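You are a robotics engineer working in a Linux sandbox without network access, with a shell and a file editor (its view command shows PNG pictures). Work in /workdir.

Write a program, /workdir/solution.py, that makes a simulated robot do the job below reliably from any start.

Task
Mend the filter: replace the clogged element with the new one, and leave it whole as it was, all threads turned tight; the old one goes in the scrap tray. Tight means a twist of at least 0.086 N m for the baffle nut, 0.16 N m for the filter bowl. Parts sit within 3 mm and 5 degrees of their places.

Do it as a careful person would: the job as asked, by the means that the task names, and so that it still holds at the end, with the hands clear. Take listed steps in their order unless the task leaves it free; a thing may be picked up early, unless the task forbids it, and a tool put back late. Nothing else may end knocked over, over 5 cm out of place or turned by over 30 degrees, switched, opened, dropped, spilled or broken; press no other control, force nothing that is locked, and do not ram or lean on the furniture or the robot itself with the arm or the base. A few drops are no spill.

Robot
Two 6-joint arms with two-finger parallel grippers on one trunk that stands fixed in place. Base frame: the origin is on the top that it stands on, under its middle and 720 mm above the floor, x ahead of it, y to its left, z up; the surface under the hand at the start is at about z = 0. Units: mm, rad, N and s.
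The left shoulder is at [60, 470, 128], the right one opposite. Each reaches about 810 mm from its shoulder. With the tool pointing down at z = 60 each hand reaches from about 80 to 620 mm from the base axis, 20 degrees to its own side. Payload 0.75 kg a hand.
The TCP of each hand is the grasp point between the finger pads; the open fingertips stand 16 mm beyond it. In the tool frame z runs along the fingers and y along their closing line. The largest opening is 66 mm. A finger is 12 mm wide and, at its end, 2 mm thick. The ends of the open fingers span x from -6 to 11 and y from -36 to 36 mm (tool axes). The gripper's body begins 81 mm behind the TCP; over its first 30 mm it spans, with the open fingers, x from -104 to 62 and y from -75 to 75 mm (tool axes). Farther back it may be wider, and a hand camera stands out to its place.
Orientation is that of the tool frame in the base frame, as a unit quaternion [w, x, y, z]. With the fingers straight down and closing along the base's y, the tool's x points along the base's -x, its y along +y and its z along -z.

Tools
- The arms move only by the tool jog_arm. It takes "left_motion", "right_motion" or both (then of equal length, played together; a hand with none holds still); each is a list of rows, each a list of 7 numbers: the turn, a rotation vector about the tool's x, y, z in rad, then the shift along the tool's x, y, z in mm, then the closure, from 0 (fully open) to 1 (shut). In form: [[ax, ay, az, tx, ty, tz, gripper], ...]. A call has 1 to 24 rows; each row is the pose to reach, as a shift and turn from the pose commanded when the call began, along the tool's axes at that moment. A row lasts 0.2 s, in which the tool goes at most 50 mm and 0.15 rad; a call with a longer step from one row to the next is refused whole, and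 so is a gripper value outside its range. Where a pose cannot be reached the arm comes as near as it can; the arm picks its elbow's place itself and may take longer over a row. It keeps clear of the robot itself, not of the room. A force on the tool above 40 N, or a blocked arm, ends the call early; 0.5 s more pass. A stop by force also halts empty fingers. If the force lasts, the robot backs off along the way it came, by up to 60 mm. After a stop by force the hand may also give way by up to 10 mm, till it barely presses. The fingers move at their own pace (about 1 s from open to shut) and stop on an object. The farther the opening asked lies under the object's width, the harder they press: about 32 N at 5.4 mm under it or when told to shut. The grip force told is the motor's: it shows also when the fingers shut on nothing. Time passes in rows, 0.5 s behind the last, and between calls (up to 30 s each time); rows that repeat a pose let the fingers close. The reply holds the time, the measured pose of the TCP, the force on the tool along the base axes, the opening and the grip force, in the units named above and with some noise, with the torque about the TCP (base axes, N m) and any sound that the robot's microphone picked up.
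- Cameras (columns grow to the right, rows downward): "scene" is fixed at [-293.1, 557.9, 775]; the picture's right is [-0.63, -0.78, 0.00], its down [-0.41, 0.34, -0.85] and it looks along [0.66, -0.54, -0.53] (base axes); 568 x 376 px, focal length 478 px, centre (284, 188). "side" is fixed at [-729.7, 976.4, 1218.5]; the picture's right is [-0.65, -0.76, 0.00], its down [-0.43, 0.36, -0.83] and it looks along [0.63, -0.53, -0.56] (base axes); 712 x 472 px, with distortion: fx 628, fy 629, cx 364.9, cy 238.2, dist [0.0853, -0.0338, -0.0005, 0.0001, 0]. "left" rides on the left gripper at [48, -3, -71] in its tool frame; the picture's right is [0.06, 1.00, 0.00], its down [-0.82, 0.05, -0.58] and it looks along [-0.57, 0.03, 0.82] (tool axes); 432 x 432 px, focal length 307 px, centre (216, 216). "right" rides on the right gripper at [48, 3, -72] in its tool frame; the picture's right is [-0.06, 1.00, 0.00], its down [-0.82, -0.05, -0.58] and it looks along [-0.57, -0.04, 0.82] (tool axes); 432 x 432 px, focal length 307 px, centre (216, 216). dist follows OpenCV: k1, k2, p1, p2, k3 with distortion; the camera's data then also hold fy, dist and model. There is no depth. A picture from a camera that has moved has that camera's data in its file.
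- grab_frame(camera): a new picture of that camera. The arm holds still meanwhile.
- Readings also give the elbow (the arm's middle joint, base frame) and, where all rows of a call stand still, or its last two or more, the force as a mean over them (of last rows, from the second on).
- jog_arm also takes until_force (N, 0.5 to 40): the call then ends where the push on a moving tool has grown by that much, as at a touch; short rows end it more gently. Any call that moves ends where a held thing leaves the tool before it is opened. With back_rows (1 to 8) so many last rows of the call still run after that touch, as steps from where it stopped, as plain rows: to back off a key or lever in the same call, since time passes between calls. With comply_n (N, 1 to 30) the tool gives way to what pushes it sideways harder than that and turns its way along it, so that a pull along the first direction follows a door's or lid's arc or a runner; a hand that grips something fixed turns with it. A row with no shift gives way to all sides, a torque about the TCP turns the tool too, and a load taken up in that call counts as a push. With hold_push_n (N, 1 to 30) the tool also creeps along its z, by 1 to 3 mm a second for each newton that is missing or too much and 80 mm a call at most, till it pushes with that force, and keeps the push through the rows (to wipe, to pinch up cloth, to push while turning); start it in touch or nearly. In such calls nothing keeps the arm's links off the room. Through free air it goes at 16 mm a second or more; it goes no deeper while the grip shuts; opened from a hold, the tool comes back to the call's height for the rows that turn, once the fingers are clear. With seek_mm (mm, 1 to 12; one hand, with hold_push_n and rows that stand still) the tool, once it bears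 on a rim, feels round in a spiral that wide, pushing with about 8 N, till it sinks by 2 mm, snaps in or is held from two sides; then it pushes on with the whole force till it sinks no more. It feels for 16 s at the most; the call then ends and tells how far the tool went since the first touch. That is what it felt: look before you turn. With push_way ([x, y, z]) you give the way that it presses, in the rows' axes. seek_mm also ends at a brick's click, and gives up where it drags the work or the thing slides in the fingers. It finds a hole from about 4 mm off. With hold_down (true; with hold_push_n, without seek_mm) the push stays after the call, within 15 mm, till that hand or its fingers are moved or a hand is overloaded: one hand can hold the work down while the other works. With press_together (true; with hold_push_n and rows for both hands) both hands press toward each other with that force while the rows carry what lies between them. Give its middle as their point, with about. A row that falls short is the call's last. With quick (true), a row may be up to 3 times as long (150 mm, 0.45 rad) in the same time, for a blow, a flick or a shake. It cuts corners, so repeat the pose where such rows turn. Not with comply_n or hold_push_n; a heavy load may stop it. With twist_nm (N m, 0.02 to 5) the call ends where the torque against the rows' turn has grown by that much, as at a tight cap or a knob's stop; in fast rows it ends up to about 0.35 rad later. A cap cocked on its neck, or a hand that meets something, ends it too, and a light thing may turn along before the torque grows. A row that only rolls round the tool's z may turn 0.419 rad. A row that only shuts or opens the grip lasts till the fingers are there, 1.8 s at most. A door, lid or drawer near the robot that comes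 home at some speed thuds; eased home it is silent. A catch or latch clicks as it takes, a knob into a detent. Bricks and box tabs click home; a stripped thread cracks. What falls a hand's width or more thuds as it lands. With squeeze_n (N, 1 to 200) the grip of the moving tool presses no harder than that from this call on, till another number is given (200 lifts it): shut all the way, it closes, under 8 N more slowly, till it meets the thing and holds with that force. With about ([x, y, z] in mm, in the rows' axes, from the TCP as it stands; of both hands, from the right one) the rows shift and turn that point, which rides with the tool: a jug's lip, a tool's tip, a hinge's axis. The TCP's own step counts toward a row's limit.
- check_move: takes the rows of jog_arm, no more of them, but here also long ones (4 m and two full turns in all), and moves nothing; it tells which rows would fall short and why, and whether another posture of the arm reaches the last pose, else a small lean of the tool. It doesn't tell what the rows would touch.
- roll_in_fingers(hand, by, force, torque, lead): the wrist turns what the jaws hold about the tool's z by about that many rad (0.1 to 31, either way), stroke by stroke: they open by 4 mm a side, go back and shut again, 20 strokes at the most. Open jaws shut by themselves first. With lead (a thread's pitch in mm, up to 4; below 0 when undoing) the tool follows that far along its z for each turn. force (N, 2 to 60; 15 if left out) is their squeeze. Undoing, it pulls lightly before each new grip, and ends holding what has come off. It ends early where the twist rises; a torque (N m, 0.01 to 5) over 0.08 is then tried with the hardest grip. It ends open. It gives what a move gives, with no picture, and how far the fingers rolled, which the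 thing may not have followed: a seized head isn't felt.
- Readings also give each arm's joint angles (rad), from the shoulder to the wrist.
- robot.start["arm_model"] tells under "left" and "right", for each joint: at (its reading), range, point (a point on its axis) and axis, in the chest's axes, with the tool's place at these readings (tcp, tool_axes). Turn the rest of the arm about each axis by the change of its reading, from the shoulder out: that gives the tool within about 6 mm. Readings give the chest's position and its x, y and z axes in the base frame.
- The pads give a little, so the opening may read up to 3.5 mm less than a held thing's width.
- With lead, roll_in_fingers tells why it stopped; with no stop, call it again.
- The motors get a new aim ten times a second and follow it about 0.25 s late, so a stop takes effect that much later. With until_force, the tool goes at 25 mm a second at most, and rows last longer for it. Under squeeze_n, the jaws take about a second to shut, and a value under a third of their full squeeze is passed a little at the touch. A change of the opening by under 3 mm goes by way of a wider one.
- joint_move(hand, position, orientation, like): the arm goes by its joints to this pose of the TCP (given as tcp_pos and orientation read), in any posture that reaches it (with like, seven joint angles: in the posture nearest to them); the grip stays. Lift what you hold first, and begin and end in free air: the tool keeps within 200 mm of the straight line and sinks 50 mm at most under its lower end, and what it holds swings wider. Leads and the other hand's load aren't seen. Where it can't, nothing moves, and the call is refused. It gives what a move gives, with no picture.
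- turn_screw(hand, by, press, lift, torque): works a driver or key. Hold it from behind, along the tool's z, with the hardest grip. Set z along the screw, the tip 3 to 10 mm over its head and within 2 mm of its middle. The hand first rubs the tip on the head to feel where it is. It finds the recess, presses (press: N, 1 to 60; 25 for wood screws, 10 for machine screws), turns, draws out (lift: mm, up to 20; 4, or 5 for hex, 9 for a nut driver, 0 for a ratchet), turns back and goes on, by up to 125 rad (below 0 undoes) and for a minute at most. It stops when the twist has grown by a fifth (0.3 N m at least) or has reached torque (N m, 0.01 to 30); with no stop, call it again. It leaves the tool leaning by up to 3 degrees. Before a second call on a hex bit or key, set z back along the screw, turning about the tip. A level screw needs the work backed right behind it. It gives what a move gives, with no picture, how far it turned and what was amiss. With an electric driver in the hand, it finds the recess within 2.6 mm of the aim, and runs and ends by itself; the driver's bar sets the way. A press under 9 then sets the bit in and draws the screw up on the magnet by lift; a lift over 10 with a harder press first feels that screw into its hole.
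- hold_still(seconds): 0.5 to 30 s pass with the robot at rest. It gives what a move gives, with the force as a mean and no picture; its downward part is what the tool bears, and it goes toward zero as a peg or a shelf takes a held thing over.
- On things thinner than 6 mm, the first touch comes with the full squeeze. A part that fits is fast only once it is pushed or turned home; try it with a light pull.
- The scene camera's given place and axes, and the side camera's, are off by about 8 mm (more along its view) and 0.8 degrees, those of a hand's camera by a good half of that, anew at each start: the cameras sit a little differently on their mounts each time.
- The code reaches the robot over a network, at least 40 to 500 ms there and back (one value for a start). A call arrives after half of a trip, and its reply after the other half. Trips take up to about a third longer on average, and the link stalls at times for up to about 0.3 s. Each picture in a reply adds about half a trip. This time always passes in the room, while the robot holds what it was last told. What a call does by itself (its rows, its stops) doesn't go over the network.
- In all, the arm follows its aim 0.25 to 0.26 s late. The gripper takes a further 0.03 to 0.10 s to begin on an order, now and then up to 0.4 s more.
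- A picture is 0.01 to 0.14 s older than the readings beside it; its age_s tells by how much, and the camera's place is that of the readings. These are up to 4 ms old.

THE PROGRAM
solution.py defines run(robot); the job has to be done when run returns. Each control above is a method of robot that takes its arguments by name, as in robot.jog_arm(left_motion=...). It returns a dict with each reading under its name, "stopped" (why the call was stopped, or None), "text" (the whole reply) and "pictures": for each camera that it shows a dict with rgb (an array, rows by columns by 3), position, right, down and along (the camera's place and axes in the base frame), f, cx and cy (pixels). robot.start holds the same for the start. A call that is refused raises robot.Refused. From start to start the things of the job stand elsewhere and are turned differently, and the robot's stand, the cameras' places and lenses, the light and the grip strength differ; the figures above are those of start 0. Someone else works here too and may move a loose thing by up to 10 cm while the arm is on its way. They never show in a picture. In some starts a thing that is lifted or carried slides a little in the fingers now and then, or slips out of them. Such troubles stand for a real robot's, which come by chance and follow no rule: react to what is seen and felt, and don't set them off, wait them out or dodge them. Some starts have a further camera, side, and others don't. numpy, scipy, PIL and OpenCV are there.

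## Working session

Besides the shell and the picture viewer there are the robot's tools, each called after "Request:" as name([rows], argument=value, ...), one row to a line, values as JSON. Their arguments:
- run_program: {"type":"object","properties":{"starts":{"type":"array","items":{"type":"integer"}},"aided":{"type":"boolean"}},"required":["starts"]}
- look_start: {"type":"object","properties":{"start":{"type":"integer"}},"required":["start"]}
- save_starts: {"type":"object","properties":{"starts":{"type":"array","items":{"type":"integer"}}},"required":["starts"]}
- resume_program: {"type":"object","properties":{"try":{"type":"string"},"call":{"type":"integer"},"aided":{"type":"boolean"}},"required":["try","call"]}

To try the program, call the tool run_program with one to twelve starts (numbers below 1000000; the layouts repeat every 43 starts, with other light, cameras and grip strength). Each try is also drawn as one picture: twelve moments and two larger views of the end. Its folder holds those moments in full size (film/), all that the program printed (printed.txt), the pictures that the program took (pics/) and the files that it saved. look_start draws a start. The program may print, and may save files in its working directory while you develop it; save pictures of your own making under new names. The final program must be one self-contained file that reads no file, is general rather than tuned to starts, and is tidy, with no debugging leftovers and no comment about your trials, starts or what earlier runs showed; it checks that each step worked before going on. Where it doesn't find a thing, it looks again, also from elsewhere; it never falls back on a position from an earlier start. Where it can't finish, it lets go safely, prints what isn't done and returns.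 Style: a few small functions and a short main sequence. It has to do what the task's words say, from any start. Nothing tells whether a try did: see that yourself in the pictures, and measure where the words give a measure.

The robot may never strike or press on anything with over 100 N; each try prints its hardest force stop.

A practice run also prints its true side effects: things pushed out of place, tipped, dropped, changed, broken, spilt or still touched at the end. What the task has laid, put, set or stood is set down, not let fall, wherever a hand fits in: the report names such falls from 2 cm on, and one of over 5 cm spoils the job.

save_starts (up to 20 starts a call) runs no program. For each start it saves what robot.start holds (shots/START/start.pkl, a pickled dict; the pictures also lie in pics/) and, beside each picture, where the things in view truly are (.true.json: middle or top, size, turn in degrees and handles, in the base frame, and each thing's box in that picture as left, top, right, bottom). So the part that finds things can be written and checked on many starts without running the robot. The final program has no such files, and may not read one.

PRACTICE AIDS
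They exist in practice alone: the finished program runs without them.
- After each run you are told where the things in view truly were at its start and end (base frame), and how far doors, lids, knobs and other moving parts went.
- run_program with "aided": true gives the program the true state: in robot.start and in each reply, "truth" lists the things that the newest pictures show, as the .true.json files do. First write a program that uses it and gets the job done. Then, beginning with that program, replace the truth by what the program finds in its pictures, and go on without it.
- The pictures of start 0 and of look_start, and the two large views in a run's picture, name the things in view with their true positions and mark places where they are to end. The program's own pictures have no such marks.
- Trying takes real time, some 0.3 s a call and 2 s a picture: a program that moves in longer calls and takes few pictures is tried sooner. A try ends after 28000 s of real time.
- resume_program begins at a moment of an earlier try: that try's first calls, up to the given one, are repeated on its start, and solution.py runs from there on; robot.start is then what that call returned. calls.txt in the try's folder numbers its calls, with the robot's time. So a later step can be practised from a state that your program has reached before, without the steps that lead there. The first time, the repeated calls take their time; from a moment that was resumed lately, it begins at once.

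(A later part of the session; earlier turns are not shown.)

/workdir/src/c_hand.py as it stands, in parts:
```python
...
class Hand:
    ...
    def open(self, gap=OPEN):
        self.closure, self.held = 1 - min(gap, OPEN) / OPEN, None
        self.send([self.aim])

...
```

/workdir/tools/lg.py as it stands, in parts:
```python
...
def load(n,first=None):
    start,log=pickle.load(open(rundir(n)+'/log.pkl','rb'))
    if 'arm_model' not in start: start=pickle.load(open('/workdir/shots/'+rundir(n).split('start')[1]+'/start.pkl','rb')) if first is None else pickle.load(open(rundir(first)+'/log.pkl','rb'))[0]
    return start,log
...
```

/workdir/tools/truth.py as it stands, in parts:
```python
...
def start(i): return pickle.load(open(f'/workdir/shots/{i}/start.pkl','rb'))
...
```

```bash
cd /workdir && for s in 44 45; do grep -v '^ *$' runs/027_start$s/printed.txt | cut -c1-250; done; grep -v '^ *$' runs/027_start41/printed.txt | sed -n '/TEST DROP/,$p' | grep -vE 'fit .* 0\.[0-4][0-9]? \[' | cut -c1-150 | head -12;  grep -v '^ *$' runs/027_start42/printed.txt | grep -v EXTRA| grep -B12 -A12 -m1 STOP | cut -c1-200
```

```text
fingers 1.0
calib 7 [ 0.11  0.42  0.17 -8.2  -0.37  1.63] [ 53.38   4.76 -77.13] [302.48 -85.86  -0.07] -2.49 [1.74 1.18 0.49 1.23 1.14 0.7 ] 0.49
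[43] STOP [305.5 -72.8 253.6] tilt [8.5 9.9] roll 0.123 gap 66.1 F [4.6 4.7 4.6] T [-0.11  0.32 -0.07] lead [ 0.  0.  0.  0.  0. -9.] stopped in row 6 (right hand): the force on the tool passed its limit at 40 N (the readings are from after the stop)
      EXTRA 81.4 ['stops so far: 1, the hardest at 40 N', 'stopped in row 6 (right hand): the force on the tool passed its limit at 40 N (the readings are from after the stop) (hand on the other arm); the commanded pose is now the measured one']
Stopped: stopped in row 6 (right hand): the force on the tool passed its limit at 40 N (the readings are from after the stop) (hand on the other arm); the commanded pose is now the measured one. Not done: a, b, c, d.
      EXTRA 82.6 ['stops so far: 1, the hardest at 40 N']
      EXTRA 85.0 ['stops so far: 1, the hardest at 40 N']
[]
fingers 0.87
calib 6 [-0.   -0.02  0.25 -1.15 -0.56 -0.09] [ 42.23   9.66 -69.81] [287.7  -72.59  -0.  ] -0.15 [0.92 0.71 0.64 1.1  1.04 0.5 ] 0.36
[43] STOP [311.2 -76.2 253.2] tilt [8.7 9.7] roll 0.115 gap 65.9 F [3.5 6.2 4.3] T [-0.2   0.13 -0.05] lead [ 0.  0.  0.  0.  0. -3.] stopped in row 6 (right hand): the force on the tool passed its limit at 40 N (the readings are from after the stop)
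      EXTRA 60.1 ['stops so far: 1, the hardest at 40 N', 'stopped in row 6 (right hand): the force on the tool passed its limit at 40 N (the readings are from after the stop) (hand on the other arm); the commanded pose is now the measured one']
Stopped: stopped in row 6 (right hand): the force on the tool passed its limit at 40 N (the readings are from after the stop) (hand on the other arm); the commanded pose is now the measured one. Not done: a, b, c, d.
      EXTRA 60.8 ['stops so far: 1, the hardest at 40 N']
      EXTRA 62.8 ['stops so far: 1, the hardest at 40 N']
[]
AGAIN 86 TEST DROP
      TRUE filter bowl [124.0, -328.0, 28.0] yaw 98.0 tilt 92 [-14.0, 71.0]
      fit 98 filter bowl 0.95 [ 166.9  -314.77   29.99] [-56.04 -11.88] -0.02
      fit 101 filter bowl 0.93 [ 166.96 -314.86   27.05] [-56.25 -10.89] -0.0
found filter bowl [ 166.96 -314.86   27.05] [-0.98 -0.19 -0.  ]
      TRUE filter bowl [124.0, -328.0, 28.0] yaw 98.0 tilt 92 [-14.0, 71.0]
spot [ 325. -475.    0.] [ 80.  25.  37.  35. 210. 354. 321. 323. 261. 237.  25. 187.]
wrist -2.15 [ 4. 14.]
      fit 108 filter bowl 0.64 [ 165.64 -315.44   26.55] [-56.29 -10.41] -0.04
      EXTRA 193.2 ["right hand out of reach, approached as far as the arm can: row 7 (row 7: the arm would meet the robot's body; short by 5.0 mm and 
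      EXTRA 195.2 ["right hand out of reach, approached as far as the arm can: row 7 (row 7: the arm would meet the robot's body; short by 10.0 mm and
      EXTRA 197.2 ["right hand out of reach, approached as far as the arm can: row 7 (row 7: the arm would meet the robot's body; short by 10.0 mm and
first [ 0.8  -0.14 50.72] [0.75 0.  ]
spot [ 190. -255.    0.] [ 38.  83. 183.  51. 254. 181. 173.  55.  37.  40.  45.  36.]
wrist -2.85 [ 0. 14.]
      fit 374 filter bowl 0.76 [ 208.99 -255.07   42.29] [-3.65  0.49] 1.0
      TRUE filter bowl [205.0, -257.0, 88.0] yaw -175.0 tilt 4 [39.0, 137.0]
[374] held filter bowl [ 0.59 -0.16 50.95] [ 0.58 -0.09] 52.4
[387]    lowered -4.4 1/3 0/6 -1/4 0/3 0/4 0/5 1/8 3/12 [ 1.2 -0.   0.4] tilt [1.  0.8] roll -2.838 gap 52.5 F [ 2.8  1.6 12.5] T [-0.18  0.4   0.01] lead [  31.  151.   94.   23. -171.  -17.]  638.1
      fit 389 filter bowl 0.75 [ 191.45 -255.35    0.84] [0.53 0.81] 1.0
      TRUE filter bowl [190.0, -257.0, 47.0] yaw -176.0 tilt 0 [0.0, 93.0]
[389] held filter bowl [-0.05  0.14 50.51] [ 2.23 -0.21] 52.5
      fit 405 baffle nut 0.74 [ 283.51 -117.95   93.56] [-0.45  0.43] 1.0
      TRUE baffle nut [283.0, -120.0, 102.0] yaw -90.0 tilt 0 [94.0, 110.0]
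[409] STOP [ 289.4 -121.5  119. ] tilt [ 0.6 -1.2] roll 2.867 gap 44.0 F [-1.8 -1.4 -4.8] T [ 0.25 -0.06 -0.06] lead [ 0.  0.  0.  0.  0. -5.] stopped in row 6 (right hand): the force on the tool pass
AGAIN 409 stopped in row 6 (right hand): the force on the tool passed its limit at 45 N (the readings are from after the stop); the commanded pose is now the measured one
[413] STOP [ 275.5 -118.6  114.4] tilt [1.6 1.7] roll -0.001 gap 44.1 F [5.6 8.  5.9] T [-0.34  0.12 -0.06] lead [ 0.  0.  0.  0.  0. -5.] stopped in row 6 (right hand): the force on the tool passed i
AGAIN 413 stopped in row 6 (right hand): the force on the tool passed its limit at 44 N (the readings are from after the stop); the commanded pose is now the measured one
[415] STOP [ 276.4 -117.9  114.3] tilt [1.9 2. ] roll 0.004 gap 44.0 F [0.8 0.7 2.6] T [-0.15  0.01  0.01] lead [0. 0. 0. 0. 0. 1.] stopped in row 3 (right hand): the force on the tool passed its limi
AGAIN 415 stopped in row 3 (right hand): the force on the tool passed its limit at 49 N (the readings are from after the stop); the commanded pose is now the measured one
[417] STOP [ 277.3 -116.9  114.2] tilt [1.8 1.7] roll -0.002 gap 44.1 F [1.4 3.  4.1] T [-0.26  0.04  0.01] lead [0. 0. 0. 0. 0. 1.] stopped in row 3 (right hand): the force on the tool passed its lim
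AGAIN 417 stopped in row 3 (right hand): the force on the tool passed its limit at 49 N (the readings are from after the stop); the commanded pose is now the measured one
[419] STOP [ 279.  -114.9  114.4] tilt [1.9 1.8] roll -0.001 gap 44.1 F [1.9 3.4 3.5] T [-0.14 -0.01 -0.01] lead [ 0.  0.  0.  0.  0. -0.] stopped in row 4 (right hand): the force on the tool passed i
AGAIN 419 stopped in row 4 (right hand): the force on the tool passed its limit at 46 N (the readings are from after the stop); the commanded pose is now the measured one
Stopped: stopped in row 4 (right hand): the force on the tool passed its limit at 46 N (the readings are from after the stop); the commanded pose is now the measured one. Not done: b, c, d.
[0, 6, 0, 0, 1, 1, 99, 99, 7, 99, 11, 4, 99, 6, 4, 6, 4, 5, 8, 7, 5, 11, 5, 6]
```

View /workdir/runs/027_start44/film.png

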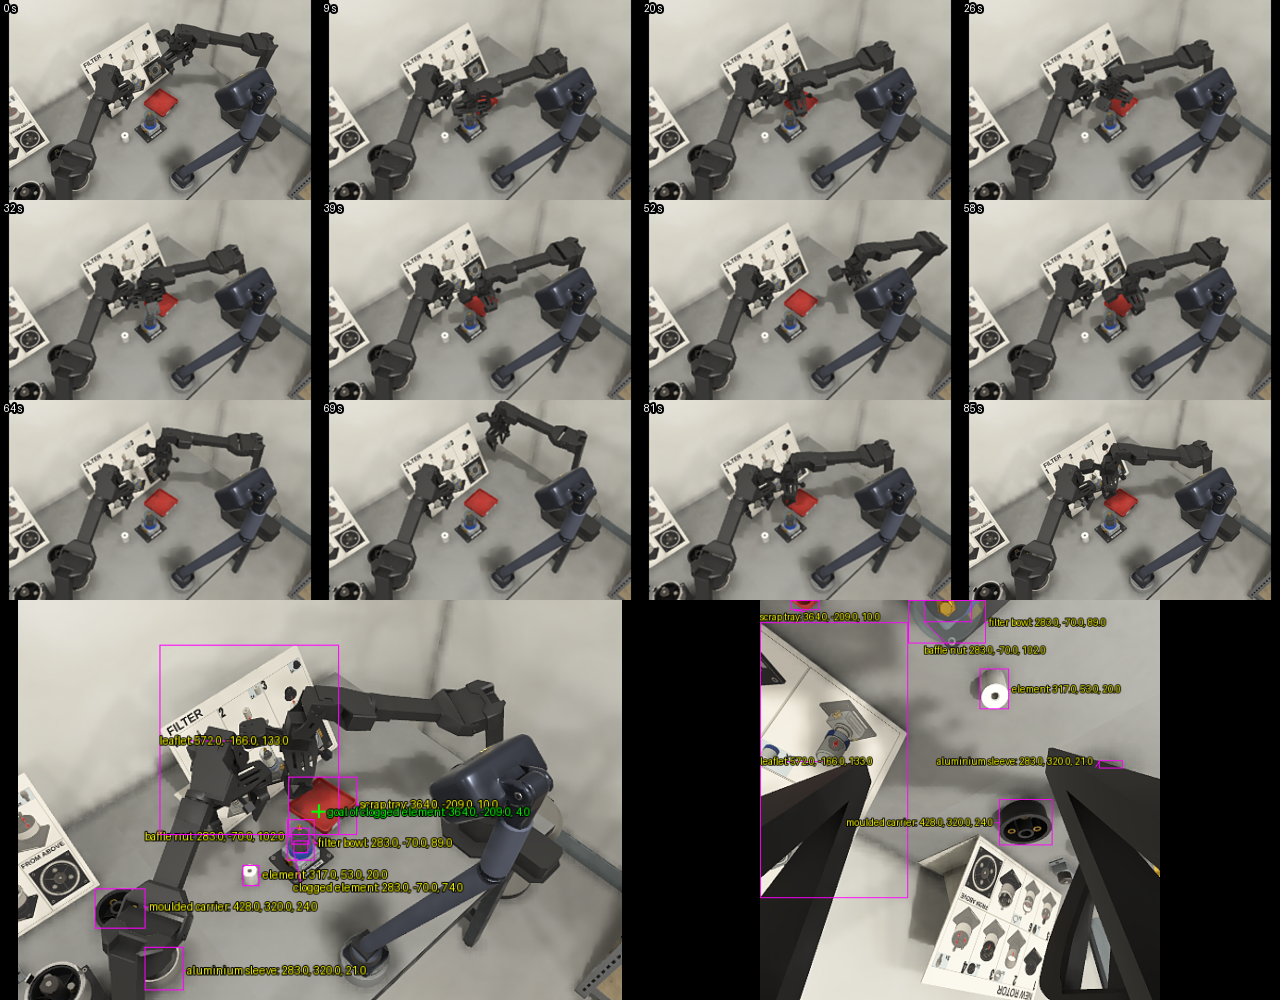

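```bash
cd /workdir && python3 - <<'E'
import pickle,json,numpy as np
for s in range(43):
    d=pickle.load(open(f'shots/{s}/start.pkl','rb'))
    import glob
    t=json.load(open(glob.glob(f'shots/{s}/pics/*scene.true.json')[0]))['things']
    g=lambda n:[x['centre'][:2] for x in t if x['name']==n and 'centre' in x][:1]
    print(s,np.round(d['left_tcp_pos']),np.round(d['right_tcp_pos']),g('filter bowl'),g('element'),g('scrap tray'))
E
grep -v '^ *$' runs/027_start41/printed.txt | grep -m2 'out of reach'; grep -v '^ *$' runs/027_start41/printed.txt | tail -12 | cut -c1-200; grep -v '^ *$' runs/027_start42/printed.txt | sed -n '/TEST DROP/,/fit 374/p' | grep -vE 'fit .* 0\.[0-4][0-9]? \[' | cut -c1-220 | awk '/EXTRA/{n++; if(n>3) next} {print}' | head -50
```

```text
0 [397. 471. 282.] [ 334. -404.  286.] [[283.0, -70.0]] [[348.0, -191.0]] [[328.0, -340.0]]
1 [397. 470. 280.] [ 329. -258.  286.] [[283.0, -70.0]] [[317.0, 52.0]] [[364.0, -209.0]]
2 [396. 471. 282.] [ 361. -314.  287.] [[283.0, -70.0]] [[297.0, 61.0]] [[274.0, -204.0]]
3 [300. 471. 327.] [ 316. -275.  317.] [[283.0, -70.0]] [[198.0, 29.0]] [[280.0, -283.0]]
4 [300. 470. 327.] [ 300. -470.  326.] [[233.0, -20.0]] [[153.0, -99.0]] [[278.0, -290.0]]
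5 [301. 471. 326.] [ 300. -470.  326.] [[233.0, -20.0]] [[320.0, -147.0]] []
6 [301. 471. 326.] [ 300. -470.  327.] [[233.0, -20.0]] [[161.0, -214.0]] [[278.0, -290.0]]
7 [301. 471. 326.] [ 300. -470.  326.] [[233.0, -70.0]] [[131.0, -90.0]] [[274.0, -218.0]]
8 [300. 470. 326.] [ 358. -450.  325.] [[283.0, -20.0]] [[243.0, -160.0]] [[328.0, -290.0]]
9 [396. 470. 283.] [ 359. -352.  286.] [[283.0, -70.0]] [[356.0, -187.0]] [[185.0, -234.0]]
10 [301. 470. 326.] [ 300. -470.  327.] [[233.0, -70.0]] [[123.0, -147.0]] [[296.0, -238.0]]
11 [301. 470. 326.] [ 327. -483.  354.] [[283.0, -70.0]] [[376.0, -181.0]] [[328.0, -340.0]]
12 [396. 470. 280.] [ 331. -256.  286.] [[283.0, -70.0]] [[384.0, -60.0]] [[330.0, -219.0]]
13 [397. 470. 282.] [ 299. -292.  287.] [[283.0, -70.0]] [[208.0, 43.0]] [[328.0, -340.0]]
14 [300. 470. 326.] [ 314. -277.  339.] [[283.0, -70.0]] [[163.0, -70.0]] [[377.0, -204.0]]
15 [300. 470. 326.] [ 268. -322.  363.] [[283.0, -120.0]] [[350.0, -28.0]] [[243.0, -282.0]]
16 [300. 470. 326.] [ 300. -470.  326.] [[233.0, -120.0]] [[143.0, -84.0]] [[144.0, -239.0]]
17 [397. 470. 282.] [ 342. -363.  287.] [[283.0, -70.0]] [[172.0, -107.0]] [[328.0, -340.0]]
18 [300. 470. 326.] [ 300. -470.  326.] [[233.0, -70.0]] [[351.0, -79.0]] [[314.0, -231.0]]
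19 [301. 470. 326.] [ 300. -470.  326.] [[233.0, -70.0]] [[132.0, -213.0]] [[278.0, -340.0]]
20 [300. 470. 326.] [ 296. -296.  338.] [[283.0, -70.0]] [[393.0, -80.0]] [[328.0, -340.0]]
21 [300. 470. 326.] [ 300. -470.  326.] [[233.0, -20.0]] [[337.0, 10.0]] [[278.0, -290.0]]
22 [300. 470. 326.] [ 295. -298.  350.] [[283.0, -70.0]] [[177.0, -50.0]] [[328.0, -340.0]]
23 [300. 470. 326.] [ 300. -470.  326.] [[233.0, -20.0]] [[101.0, -17.0]] [[278.0, -290.0]]
24 [300. 470. 326.] [ 300. -470.  326.] [[233.0, -20.0]] [[320.0, -56.0]] [[278.0, -290.0]]
25 [300. 470. 327.] [ 300. -470.  326.] [[233.0, -20.0]] [[280.0, -150.0]] [[278.0, -290.0]]
26 [300. 470. 326.] [ 285. -307.  316.] [[283.0, -70.0]] [[122.0, -193.0]] [[328.0, -340.0]]
27 [300. 470. 326.] [ 300. -470.  326.] [[233.0, -70.0]] [[315.0, 17.0]] [[301.0, -252.0]]
28 [301. 470. 326.] [ 333. -363.  318.] [[283.0, -70.0]] [[284.0, 42.0]] [[328.0, -340.0]]
29 [300. 471. 326.] [ 282. -309.  348.] [[283.0, -70.0]] [[388.0, -59.0]] [[222.0, -224.0]]
30 [300. 470. 326.] [ 300. -342.  325.] [[283.0, -120.0]] [[216.0, -34.0]] [[359.0, -293.0]]
31 [397. 471. 282.] [ 379. -386.  287.] [[283.0, -70.0]] [[368.0, -126.0]] [[328.0, -340.0]]
32 [397. 470. 282.] [ 373. -456.  287.] [[283.0, -70.0]] [[195.0, -149.0]] [[328.0, -340.0]]
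33 [300. 471. 326.] [ 300. -470.  327.] [[233.0, -70.0]] [[139.0, -130.0]] [[278.0, -340.0]]
34 [300. 470. 326.] [ 286. -306.  329.] [[283.0, -70.0]] [[219.0, -228.0]] [[328.0, -340.0]]
35 [301. 470. 326.] [ 300. -470.  326.] [[233.0, -70.0]] [[272.0, -177.0]] [[278.0, -340.0]]
36 [397. 470. 283.] [ 380. -435.  287.] [[283.0, -70.0]] [[174.0, -32.0]] [[328.0, -340.0]]
37 [396. 470. 283.] [ 372. -337.  287.] [[283.0, -70.0]] [[262.0, 32.0]] [[328.0, -340.0]]
38 [397. 470. 302.] [ 272. -367.  307.] [[283.0, -20.0]] [[224.0, -197.0]] [[328.0, -290.0]]
39 [300. 470. 326.] [ 279. -312.  360.] [[283.0, -70.0]] [[173.0, -175.0]] [[328.0, -340.0]]
40 [300. 470. 326.] [ 322. -369.  316.] [[283.0, -70.0]] [[446.0, -100.0]] [[190.0, -239.0]]
41 [300. 470. 326.] [ 301. -470.  326.] [[233.0, -20.0]] [[232.0, -153.0]] [[278.0, -290.0]]
42 [300. 470. 326.] [ 323. -465.  350.] [[283.0, -120.0]] [[97.0, -177.0]] [[347.0, -311.0]]
      EXTRA 193.2 ["right hand out of reach, approached as far as the arm can: row 7 (row 7: the arm would meet the robot's body; short by 5.0 mm and 0.0 rad)"]
      EXTRA 195.2 ["right hand out of reach, approached as far as the arm can: row 7 (row 7: the arm would meet the robot's body; short by 10.0 mm and 0.0 rad)"]
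      EXTRA 204.2 ["right hand out of reach, approached as far as the arm can: row 11 (row 11: the arm would meet the robot's body; short by 5.0 mm and 0.0 rad)"]
      EXTRA 207.0 ["right hand out of reach, approached as far as the arm can: row 11 (row 11: the arm would meet the robot's body; short by 4.0 mm and 0.0 rad)"]
      EXTRA 212.8 ["right hand out of reach, approached as far as the arm can: row 11 (row 11: the arm would meet the robot's body; short by 3.0 mm and 0.0 rad)"]
      EXTRA 215.8 ["right hand out of reach, approached as far as the arm can: row 12 (row 12: the arm would meet the robot's body; short by 3.0 mm and 0.0 rad)"]
      EXTRA 222.0 ["right hand out of reach, approached as far as the arm can: row 12 (row 12: the arm would meet the robot's body; short by 3.0 mm and 0.0 rad)"]
[121] picked [-65.8 -56.4  71.1] tilt [-3.9 -9.5] roll -2.12 gap 0.0 F [0.1 2.2 8.9] T [-0.29  0.08 -0.05] lead [  -4.  401.  252.   18. -698.  -28.]  223.6
AGAIN 121 the fallen filter bowl could not be gripped
AGAIN 123 row 1 steps farther than a row can; nothing moved
AGAIN 125 row 1 steps farther than a row can; nothing moved
AGAIN 127 row 1 steps farther than a row can; nothing moved
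Stopped: row 1 steps farther than a row can; nothing moved. Not done: a, b, c, d.
[0, 1, 2, 1, 1, 1, 99]
AGAIN 88 TEST DROP
      TRUE filter bowl [164.0, -327.0, 28.0] yaw 76.0 tilt 92 [-7.0, 64.0]
      fit 100 filter bowl 0.92 [ 211.68 -328.19   27.43] [-57.24   2.62] 0.0
      fit 103 filter bowl 0.85 [ 211.99 -328.18   28.11] [-57.21   3.06] -0.01
found filter bowl [ 211.99 -328.18   28.11] [-1.    0.05 -0.01]
      TRUE filter bowl [164.0, -327.0, 28.0] yaw 76.0 tilt 92 [-7.0, 64.0]
spot [ 290. -495.    0.] [ 34.   5.   3.   1. 244. 352. 319. 227. 165. 141.  21. 217.]
wrist -2.16 [ 3. 14.]
      fit 110 filter bowl 0.56 [ 211.41 -328.45   30.73] [-57.02   3.91] -0.07
      EXTRA 195.8 ["right hand out of reach, approached as far as the arm can: row 11 (row 11: the arm would meet the robot's body; short by 9.0 mm and 0.0 rad)"]
      EXTRA 196.9 ["right hand out of reach, approached as far as the arm can: row 3 (row 3: the arm would meet the robot's body; short by 4.0 mm and 0.017 rad)"]
      EXTRA 198.1 ["right hand out of reach, approached as far as the arm can: row 3 (row 3: the arm would meet the robot's body; short by 4.0 mm and 0.0 rad)"]
[123] picked [-45.9   1.6   6. ] tilt [-0.1 -0.2] roll -2.155 gap 52.2 F [-2.2 -1.2 -0.3] T [ 0.18 -0.16  0.  ] lead [  28.  170.   87.   13. -185.  -16.]  210.2
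[140]    lowered 11.6 26/-9 [ 1.7  7.  39.7] tilt [-0.1  2.7] roll -1.585 gap 52.2 F [ 0.6  0.6 -8.6] T [ 0.04 -0.28 -0.01] lead [  18.   86.   74.  -70. -151.   30.]  241.5
      fit 147 filter bowl 0.67 [ 286.17 -528.61   26.38] [ -8.48 -56.37] -0.1
      fit 147 filter bowl 0.67 [ 286.06 -528.57   27.21] [ -8.57 -56.37] -0.1
      fit 150 filter bowl 0.79 [ 282.24 -546.7    29.63] [11.57 55.88] -0.09
      fit 153 filter bowl 0.74 [ 281.37 -547.66   34.29] [11.74 55.75] -0.11
found filter bowl [ 281.37 -547.66   34.29] [ 0.2   0.97 -0.11]
      TRUE filter bowl [288.0, -503.0, 28.0] yaw -22.0 tilt 92 [-7.0, 64.0]
spot [ 290. -495.    0.] [ 34.   5.   3.   1. 244. 352. 319. 227. 165. 141.  21. 217.]
wrist -1.51 [388. 286.]
      fit 165 filter bowl 0.8 [ 281.88 -547.13   29.05] [11.18 56.19] -0.0
[178] picked [-1.4 54.1 -5.2] tilt [ -9.9 -32.3] roll -0.63 gap 51.9 F [-5.9  0.1  3.7] T [-0.21  0.13 -0.08] lead [   8.  167.   43.  -94. -123.  115.]  310.2
[197]    lowered -1.1 -2/1 -1/2 -0/4 0/5 1/10 3/12 [-0.9  4.2  1.5] tilt [ 4.8 40.3] roll -2.518 gap 51.8 F [-5.7  2.3 12.3] T [ 0.33  0.04 -0.01] lead [   0.  138.   21.  -52. -148.  -70.]  338.9
      fit 205 filter bowl 0.62 [ 321.38 -377.2    30.43] [45.23 35.17] 0.01
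      fit 205 filter bowl 1.0 [ 286.02 -503.71   -0.91] [-0.32  0.08] 1.0
found filter bowl [ 286.02 -503.71   -0.91] [-0.01  0.    1.  ]
      TRUE filter bowl [283.0, -504.0, 47.0] yaw 62.0 tilt 0 [0.0, 93.0]
wrist -2.85 [ 0. 14.]
      fit 215 filter bowl 0.91 [ 285.38 -503.79    1.32] [ 0.11 -0.12] 1.0
[228] picked [ 4.   3.2 52. ] tilt [0.6 1. ] roll -2.842 gap 53.1 F [-5.1  0.7 -0.4] T [ 0.04 -0.03 -0.03] lead [  12.  132.   68.  -80. -168.   39.]  388.2
      fit 230 filter bowl 0.82 [ 289.58 -500.2     1.2 ] [ 0.55 -0.37] 1.0
first [-0.4   0.68 52.45] [ 0.75 -1.06]
spot [ 190. -255.    0.] [ 38.  83. 183.  51. 254. 181. 173.  55.  37.  40.  45.  36.]
wrist -2.85 [ 0. 14.]
AGAIN 233 row 12 steps farther than a row can; nothing moved
spot [ 190. -255.    0.] [ 38.  83. 183.  51. 254. 181. 173.  55.  37.  40.  45.  36. 138.]
wrist -2.85 [ 0. 14.]
      TRUE filter bowl [386.0, -450.0, 28.0] yaw 134.0 tilt 92 [-10.0, 66.0]
      fit 257 filter bowl 0.76 [ 351.34 -475.3    32.5 ] [46.81 32.65] -0.09
      fit 260 filter bowl 0.83 [ 352.51 -477.01   30.33] [46.15 33.75] -0.06
found filter bowl [ 352.51 -477.01   30.33] [ 0.81  0.59 -0.06]
      TRUE filter bowl [386.0, -450.0, 28.0] yaw 134.0 tilt 92 [-10.0, 66.0]
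spot [ 290. -495.    0.] [ 34.   5.   3.   1. 244. 352. 319. 227. 165. 141.  21. 217.]
wrist -0.58 [11. 15.]
      fit 269 filter bowl 0.76 [ 351.94 -476.94   31.57] [45.91 34.06] -0.07
[276] picked [37.1 28.1 -3.6] tilt [-0.1 -0. ] roll -0.576 gap 50.8 F [-3.6  0.5  0.7] T [-0.05  0.33 -0.02] lead [  14.  116.   58.  -72. -140.   37.]  470.2
[292]    lowered -4.2 1/3 -3/3 0/0 1/2 2/0 0/13 2/8 4/13 [-1.2  3.1  1.1] tilt [0.8 0.2] roll -1.573 gap 50.8 F [-7.2  1.2 13.3] T [ 0.13  0.33 -0.01] lead [   1.  165.   55.  -97. -177.   54.]  493.7
      fit 300 filter bowl 0.75 [ 286.47 -529.19   31.73] [ 8.69 56.45] -0.08
```

```bash
cd /workdir && python3 - <<'E'
import pickle,numpy as np
for s in (44,45):
    st,log=pickle.load(open(f'runs/027_start{s}/log.pkl','rb'))
    print(st['left_tcp_pos'],st['left_orientation'],st['left_joint angles'],st['right_tcp_pos'],st['chest position'],st['arm_model']['left']['point'][0],st['arm_model']['right']['point'][0])
    print([log[i][3]['left_tcp_pos'] for i in (0,10,42)])
E
```

```text
[281.2, 69.6, 285.0] [-0.003, 0.001, 1.0, 0.004] [1.066, 0.436, 0.0, 0.759, 0.002, 1.957, 1.063] [272.5, -225.2, 310.4] [0.1, -0.1, 127.9] [60.0, 470.0, -48.0] [60.0, -470.0, -48.0]
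[[280.9, 69.9, 285.6], [281.2, 69.6, 286.2], [273.0, 70.9, 291.2]]
[287.2, 44.2, 284.7] [-0.003, 0.0, 1.0, 0.006] [1.08, 0.632, 0.0, 0.417, 0.0, 2.105, 1.08] [287.4, -208.0, 317.1] [0.0, -0.0, 128.2] [60.0, 470.0, -48.0] [60.0, -470.0, -48.0]
[[287.4, 43.9, 284.5], [287.3, 44.1, 284.1], [280.0, 47.0, 294.8]]
```

Request:
save_starts(starts=[43,46,47,48,49,50,51,52,53,54,55,56,57,58,59,60,61,62,63,64])

```text
shots/43: start.pkl, pics/000_scene.true.json, pics/000_right.true.json, pics/000_left.true.json, pics/000_side.true.json
shots/46: start.pkl, pics/000_scene.true.json, pics/000_right.true.json, pics/000_left.true.json, pics/000_side.true.json
shots/47: start.pkl, pics/000_scene.true.json, pics/000_right.true.json, pics/000_left.true.json, pics/000_side.true.json
shots/48: start.pkl, pics/000_scene.true.json, pics/000_right.true.json, pics/000_left.true.json, pics/000_side.true.json
shots/49: start.pkl, pics/000_scene.true.json, pics/000_right.true.json, pics/000_left.true.json, pics/000_side.true.json
shots/50: start.pkl, pics/000_scene.true.json, pics/000_right.true.json, pics/000_left.true.json, pics/000_side.true.json
shots/51: start.pkl, pics/000_scene.true.json, pics/000_right.true.json, pics/000_left.true.json, pics/000_side.true.json
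shots/52: start.pkl, pics/000_scene.true.json, pics/000_right.true.json, pics/000_left.true.json, pics/000_side.true.json
shots/53: start.pkl, pics/000_scene.true.json, pics/000_right.true.json, pics/000_left.true.json, pics/000_side.true.json
shots/54: start.pkl, pics/000_scene.true.json, pics/000_right.true.json, pics/000_left.true.json, pics/000_side.true.json
shots/55: start.pkl, pics/000_scene.true.json, pics/000_right.true.json, pics/000_left.true.json, pics/000_side.true.json
shots/56: start.pkl, pics/000_scene.true.json, pics/000_right.true.json, pics/000_left.true.json, pics/000_side.true.json
shots/57: start.pkl, pics/000_scene.true.json, pics/000_right.true.json, pics/000_left.true.json, pics/000_side.true.json
shots/58: start.pkl, pics/000_scene.true.json, pics/000_right.true.json, pics/000_left.true.json, pics/000_side.true.json
shots/59: start.pkl, pics/000_scene.true.json, pics/000_right.true.json, pics/000_left.true.json, pics/000_side.true.json
shots/60: start.pkl, pics/000_scene.true.json, pics/000_right.true.json, pics/000_left.true.json, pics/000_side.true.json
shots/61: start.pkl, pics/000_scene.true.json, pics/000_right.true.json, pics/000_left.true.json, pics/000_side.true.json
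shots/62: start.pkl, pics/000_scene.true.json, pics/000_right.true.json, pics/000_left.true.json, pics/000_side.true.json
shots/63: start.pkl, pics/000_scene.true.json, pics/000_right.true.json, pics/000_left.true.json, pics/000_side.true.json
shots/64: start.pkl, pics/000_scene.true.json, pics/000_right.true.json, pics/000_left.true.json, pics/000_side.true.json
```

```bash
cd /workdir && ls && wc -l src/*.py && cat src/a_geom.py src/b_view.py
```

```text
pics
runs
shots
solution.py
src
start0
tools
v
   98 src/a_geom.py
  215 src/b_view.py
  210 src/c_hand.py
  190 src/d_parts.py
   38 src/dev.py
  514 src/e_skills.py
 1265 total
from contextlib import suppress
from copy import copy
from dataclasses import dataclass, replace
from functools import partial
from itertools import chain, permutations

import cv2
import numpy as np
from scipy import ndimage
from scipy.optimize import least_squares
from scipy.spatial.transform import Rotation

norm = np.linalg.norm
UP = np.array([0.0, 0.0, 1.0])
LEVEL = 1 - UP


class Trouble(Exception):
    """A step could not be done."""


# ---------------------------------------------------------------- geometry

def frame(place=(0, 0, 0), turn=(0, 0, 0)):
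    """A 4 x 4 pose from a place and a rotation vector or matrix."""
    pose = np.eye(4)
    pose[:3, :3] = turn if np.ndim(turn) == 2 else cv2.Rodrigues(np.array(turn, float))[0]
    pose[:3, 3] = place
    return pose


def rotvec(pose):
    return Rotation.from_matrix(pose[:3, :3]).as_rotvec()


def carry(pose, points):
    return np.asarray(points, float) @ pose[:3, :3].T + pose[:3, 3]


inverse = np.linalg.inv


def downward(place, yaw):
    """The tool pointing down, its camera looking out along the heading yaw."""
    return frame(place, (0, 0, yaw)) @ np.diag([-1.0, 1, -1, 1])


def heading(angle):
    return np.stack([np.cos(angle), np.sin(angle), np.zeros_like(angle)], -1)


def apart(places, other):
    """The level distance between places."""
    return norm((places - other)[..., :2], axis=-1)


def wrapped(angle):
    return (angle + np.pi) % (2 * np.pi) - np.pi


def yaw_of(tool):
    return np.arctan2(-tool[1, 0], -tool[0, 0])


class Chain:
    """The arm's kinematics, from the model that the robot gives."""
    JOINTS = [0, 1, 3, 4, 5, 6]

    def __init__(self, model, chest):
        self.rest = np.array(model["at"])[self.JOINTS]
        self.low, self.high = np.array(model["range"])[self.JOINTS].T
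        self.points = np.array(model["point"])[self.JOINTS] + chest
        self.axes = np.array(model["axis"])[self.JOINTS]
        self.axes /= norm(self.axes, axis=1, keepdims=True)
        self.tool = frame(np.add(model["tcp"], chest), rotvec(np.transpose(model["tool_axes"])))

    def forward(self, angles):
        """The tool's pose and the Jacobian."""
        moved, axes, points = np.eye(4), [], []
        for axis, point, angle in zip(self.axes, self.points, angles - self.rest):
            axes.append(moved[:3, :3] @ axis)
            points.append(carry(moved, point))
            moved = moved @ frame(point, axis * angle) @ frame(-point)
        tool = moved @ self.tool
        return tool, np.hstack([np.cross(axes, tool[:3, 3] - points), axes]).T

    def pose(self, angles):
        return self.forward(angles)[0]

    def solve(self, goal, angles):
        for _ in range(40):
            tool, jacobian = self.forward(angles)
            step = np.linalg.solve(jacobian, np.r_[goal[:3, 3] - tool[:3, 3], rotvec(goal @ inverse(tool))])
            if abs(step).max() < 1e-6:
                break
            angles = angles + step * min(1, 0.3 / abs(step).max())
        return angles


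# ---------------------------------------------------------------- pictures

class View:
    """A picture and the pose of the camera that took it."""

    def __init__(self, picture):
        axes = np.column_stack([picture["right"], picture["down"], picture["along"]])
        self.pose = frame(picture["position"], rotvec(axes))
        self.focal = np.array([picture["f"], picture.get("fy", picture["f"])])
        self.centre = np.array([picture["cx"], picture["cy"]]) - 0.5
        rgb = np.ascontiguousarray(picture["rgb"])
        if "dist" in picture:
            lens = np.vstack([np.c_[np.diag(self.focal), self.centre], UP])
            rgb = cv2.undistort(rgb, lens, np.array(picture["dist"], float))
        self.rgb = cv2.GaussianBlur(rgb.astype(np.float32), (0, 0), 0.6)
        self.grey = self.rgb.mean(2)
        self.hidden = np.zeros(self.grey.shape, np.uint8)

    def shows(self, points):
        return sample(self.hidden, self.pixels(points), 1) < 0.5

    def pixels(self, points, camera=None):
        local = carry(inverse(self.pose if camera is None else camera), points)
        return self.centre + self.focal * local[..., :2] / np.maximum(local[..., 2:], 1)

    def point(self, pixels, height):
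        """Where the rays through these pixels meet a level plane."""
        flat = (np.asarray(pixels) - self.centre) / self.focal
        rays = np.concatenate([flat, np.ones_like(flat[..., :1])], -1) @ self.pose[:3, :3].T
        return self.pose[:3, 3] + rays * (height - self.pose[2, 3]) / rays[..., 2:]


def sample(image, pixels, outside=np.nan):
    return ndimage.map_coordinates(image, [pixels[..., 1], pixels[..., 0]], float, order=1, cval=outside)


def line(start, end, count, bright):
    """Edge points of a model, as rows of place, tangent and the direction to the brighter side."""
    along = np.subtract(end, start)
    places = start + along * (np.arange(count)[:, None] + 0.5) / count
    return np.hstack([places, np.tile(np.r_[along / norm(along), bright], (count, 1))])


def arc(centre, radius, count, bright, middle=0.0, span=2 * np.pi):
    """Edge points on a level circle; bright is 1 where it is brighter outside, -1 inside, 0 for either."""
    angles = middle + span * ((np.arange(count) + 0.5) / count - 0.5)
    return np.hstack([centre + radius * heading(angles), heading(angles + np.pi / 2), bright * heading(angles)])


def project(view, edges, camera):
    """The edges' pixels, their normals (to the brighter side) and which of them may be brighter on either side."""
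    at = view.pixels(edges[:, :3], camera)
    along, bright = (view.pixels(edges[:, :3] + 0.1 * edges[:, i:i + 3], camera) - at for i in (3, 6))
    normals = along[:, ::-1] * [1, -1] / (norm(along, axis=1, keepdims=True) + 1e-9)
    return at, np.where((normals * bright).sum(1, keepdims=True) < 0, -normals, normals), ~edges[:, 6:].any(1)


def match_edges(view, edges, camera, reach, image):
    """For each model edge, the strongest step in the image within reach pixels: points, pixels, normals."""
    at, normals, either = project(view, edges, camera)
    shifts = np.arange(-reach - 1, reach + 1.01, 0.2)
    profiles = sample(image, at[:, None] + shifts[:, None] * normals[:, None])
    slopes = np.nan_to_num(5 * ndimage.gaussian_filter1d(profiles, 2.5, order=1, mode="nearest"))
    slopes[either] = abs(slopes[either])
    peaks = (slopes[:, 1:-1] >= slopes[:, 2:]) & (slopes[:, 1:-1] > slopes[:, :-2]) & (slopes[:, 2:] * slopes[:, :-2] > 0)
    strength = slopes[:, 1:-1] * peaks * (abs(shifts[1:-1]) <= reach)
    good = strength.max(1) > 2
    found = at + normals * shifts[1:-1][strength.argmax(1), None]
    return edges[good, :3], found[good], normals[good]


def misfit(view, matches, camera):
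    points, found, normals = matches
    return ((view.pixels(points, camera) - found) * normals).sum(1)


def robust(residuals, scale):
    return np.sign(residuals) * np.sqrt(np.log1p((residuals / scale) ** 2))


def rough_change(view, edges, pose, spread, image):
    """The change of pose, in units of spread, that a narrowing random search finds to put the edges on the image's."""
    camera, random = inverse(pose) @ view.pose, np.random.default_rng(0)
    _, normals, either = project(view, edges, camera)
    changes = np.zeros((20, 6))
    for blur, scale in ((4, 1), (3, 0.35), (2, 0.15), (1.5, 0.06)):
        changes = np.repeat(changes, 60, 0) + scale * random.normal(size=(1200, 6))
        turns = Rotation.from_rotvec(changes[:, 3:] * spread[3:]).as_matrix()
        at = view.pixels(edges[:, :3] @ turns.transpose(0, 2, 1) + (changes * spread)[:, None, :3], camera)
        slopes = np.stack([sample(ndimage.gaussian_filter(image, blur, order), at, 0) for order in ((0, 1), (1, 0))], -1)
        agree = (slopes * normals).sum(2) / (norm(slopes, axis=2) + 1.5 / blur)
        score = (np.where(either, abs(agree), np.maximum(agree, 0)) ** 4).sum(1) - 0.003 * len(edges) * (changes ** 2).sum(1)
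        changes = changes[np.argsort(-score)[:20]]
    return changes[0]


def fit_pose(view, model, pose, spread, image, reaches=(5, 3, 2), search=False):
    """Moves a model, by about spread (mm, rad) at most, till its edges lie on the image's.

    Gives the pose, the edges that agree with it and their share of those in view.
    """
    def posed(change):
        return pose @ frame(*(change * spread).reshape(2, 3))

    def camera(change):
        return inverse(posed(change)) @ view.pose

    def shown(change):
        edges = model(camera(change)[:3, 3])
        return edges[view.shows(carry(posed(change), edges[:, :3]))]

    change = np.zeros(6)
    if search:
        change = rough_change(view, shown(change), pose, spread, image)
    for reach in reaches:
        edges = shown(change)
        matches = match_edges(view, edges, camera(change), reach, image)
        change = least_squares(lambda x: np.r_[robust(misfit(view, matches, camera(x)), reach / 4), x], change, max_nfev=15).x
    close = abs(misfit(view, matches, camera(change))) < 1.2
    return posed(change), [part[close] for part in matches], close.sum() / max(len(edges), 40)


# ---------------------------------------------------------------- shapes

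SCREWS = np.array([(x, y, 8.3) for x in (-41.2, 41.2) for y in (-51.2, 51.2)])


def stand_edges(eye, whole=True):
    """The service stand's plate, screws and label as seen from eye; if whole, with the bowl on the filter."""
    edges = [line((-46.8, -27, 7.2), (-46.8, 27, 7.2), 16, (1, 0, 0)),
             line((-37.4, -27, 7.2), (-37.4, 27, 7.2), 16, (-1, 0, 0))]
    for screw in SCREWS:
        edges += [arc(screw, 4.6, 12, -1), arc(screw, 2.2, 6, 1)]
    for s in (-1, 1):
        z_x, z_y = 7.2 * (s * eye[:2] < (50, 60))
        edges += [line((50 * s, -55, z_x), (50 * s, 55, z_x), 24, (s, 0, 0)),
                  line((-45, 60 * s, z_y), (45, 60 * s, z_y), 24, (0, s, 0)),
                  line((-46, 30.3 * s, 7.2), (-38, 30.3 * s, 7.2), 4, (0, -s, 0))]
    if whole:
        facing = np.arctan2(eye[1], eye[0])
        edges += [arc(41.7 * UP, 28.75, 24, 1, facing, 1.6), arc(135 * UP, 3.65, 16, -1, facing + np.pi, 2.4)]
    edges = np.vstack(edges)
    for height in range(10, 124, 3):
        at = edges[:, :3] + (eye - edges[:, :3]) * (height - edges[:, 2:3]) / (eye[2] - edges[:, 2:3])
        in_head = (abs(at[:, :2]) < 33).all(1) | (abs(at[:, :2]) < (12, 42)).all(1)
        hidden = in_head if height < 42 else norm(at[:, :2], axis=1) < 28.5
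        edges = edges[~hidden | (edges[:, 2] > height - 3)]
    return edges


def finger_edges(_eye):
    """The outline of the open fingers' ends, in the tool frame."""
    return np.vstack([edge for s in (-1, 1) for edge in (
        line((8, 32.9 * s, 16), (0, 32.9 * s, 16), 10, (0, -s, 0)),
        line((-1.35, 32.9 * s, 14), (-5.08, 32.9 * s, -14), 12, (0, -s, 0)),
        line((9.4, 35.2 * s, 14), (13.3, 42.3 * s, -4), 12, (1, 0, 0)))])


def finger_points(gap, side, length):
    """Points along the corners of a finger, from its tip back, in the tool frame."""
    return np.array([(x, side * (gap / 2 + y), 16 - back) for back in np.linspace(0, length, 8)
                     for x in (-1 - 0.13 * back, 9 + 0.21 * back) for y in (0, 1.5 + 0.4 * back)])


class HandView(View):
    """A picture from the hand's camera, which knows what the fingers hide."""

    def __init__(self, picture, hand):
        super().__init__(picture)
        self.angles = hand.angles
        self.follow(hand)
        self.call = getattr(hand.robot, 'n', 0) #D
        fingers = np.zeros(self.grey.shape, np.uint8)
        for side in (-1, 1):
            corners = self.pixels(finger_points(hand.gap, side, 61), hand.mount)
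            cv2.fillConvexPoly(fingers, cv2.convexHull(corners.round().astype(np.int32)), 1)
        self.hidden = cv2.dilate(fingers, np.ones((9, 9), np.uint8))

    def follow(self, hand):
        """Takes the camera's pose from the hand's present calibration."""
        self.tool = hand.chain.pose(self.angles + hand.offsets)
        self.pose = self.tool @ hand.mount
        return self


def spot_stand(view, near):
    """The stand's rough pose, from its screw heads and its label, or None."""
    steps = np.arange(-160, 160, 0.5)
    plane = np.dstack(np.meshgrid(near[0] + steps, near[1] + steps, [8.0], indexing="ij"))
    plan = sample(view.grey, view.pixels(plane), np.median(view.grey)).astype(np.float32)
    ring = (abs(np.hypot(*np.mgrid[-15:16, -15:16]) - 6.8) < 2.3).astype(np.float32)
    likeness = np.pad(cv2.matchTemplate(plan, ring, cv2.TM_CCOEFF_NORMED), 15)
    peaks = (likeness == ndimage.maximum_filter(likeness, 21)) & (likeness > 0.5)
    rings = plane[peaks][np.argsort(-likeness[peaks])[:8]] @ [1, 1j, 0]
    screws, row = SCREWS @ [1, 1j, 0], np.linspace(-1, 1, 12)
    light = np.r_[(screws[:, None] + 3.4 * 1j ** np.arange(4)).ravel(), -42 + 28j * row]
    dark = np.r_[30 * row - 53j, 30 * row + 53j, -42 + 38j, -42 - 38j]
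    best = (0.45, None)
    for first, second in permutations(rings, 2):
        for one, other in permutations(screws, 2):
            turn = (second - first) / (other - one)
            middle = first - turn * one
            if abs(abs(turn) - 1) > 0.18 or abs(middle - complex(*near[:2])) > 100:
                continue
            spots = middle + turn * np.r_[light, dark]
            spots = np.c_[spots.real, spots.imag, np.full(len(spots), 8)]
            shades = sample(view.grey, view.pixels(spots), np.median(view.grey))
            score = np.corrcoef(shades, np.arange(len(spots)) < len(light))[0, 1]
            if score > best[0]:
                eye = view.pose[:3, 3]
                place = eye + ((middle.real, middle.imag, 8) - eye) / abs(turn) - 8 * UP
                best = (score, frame(place, np.angle(turn) * UP))
    return best[1]
```

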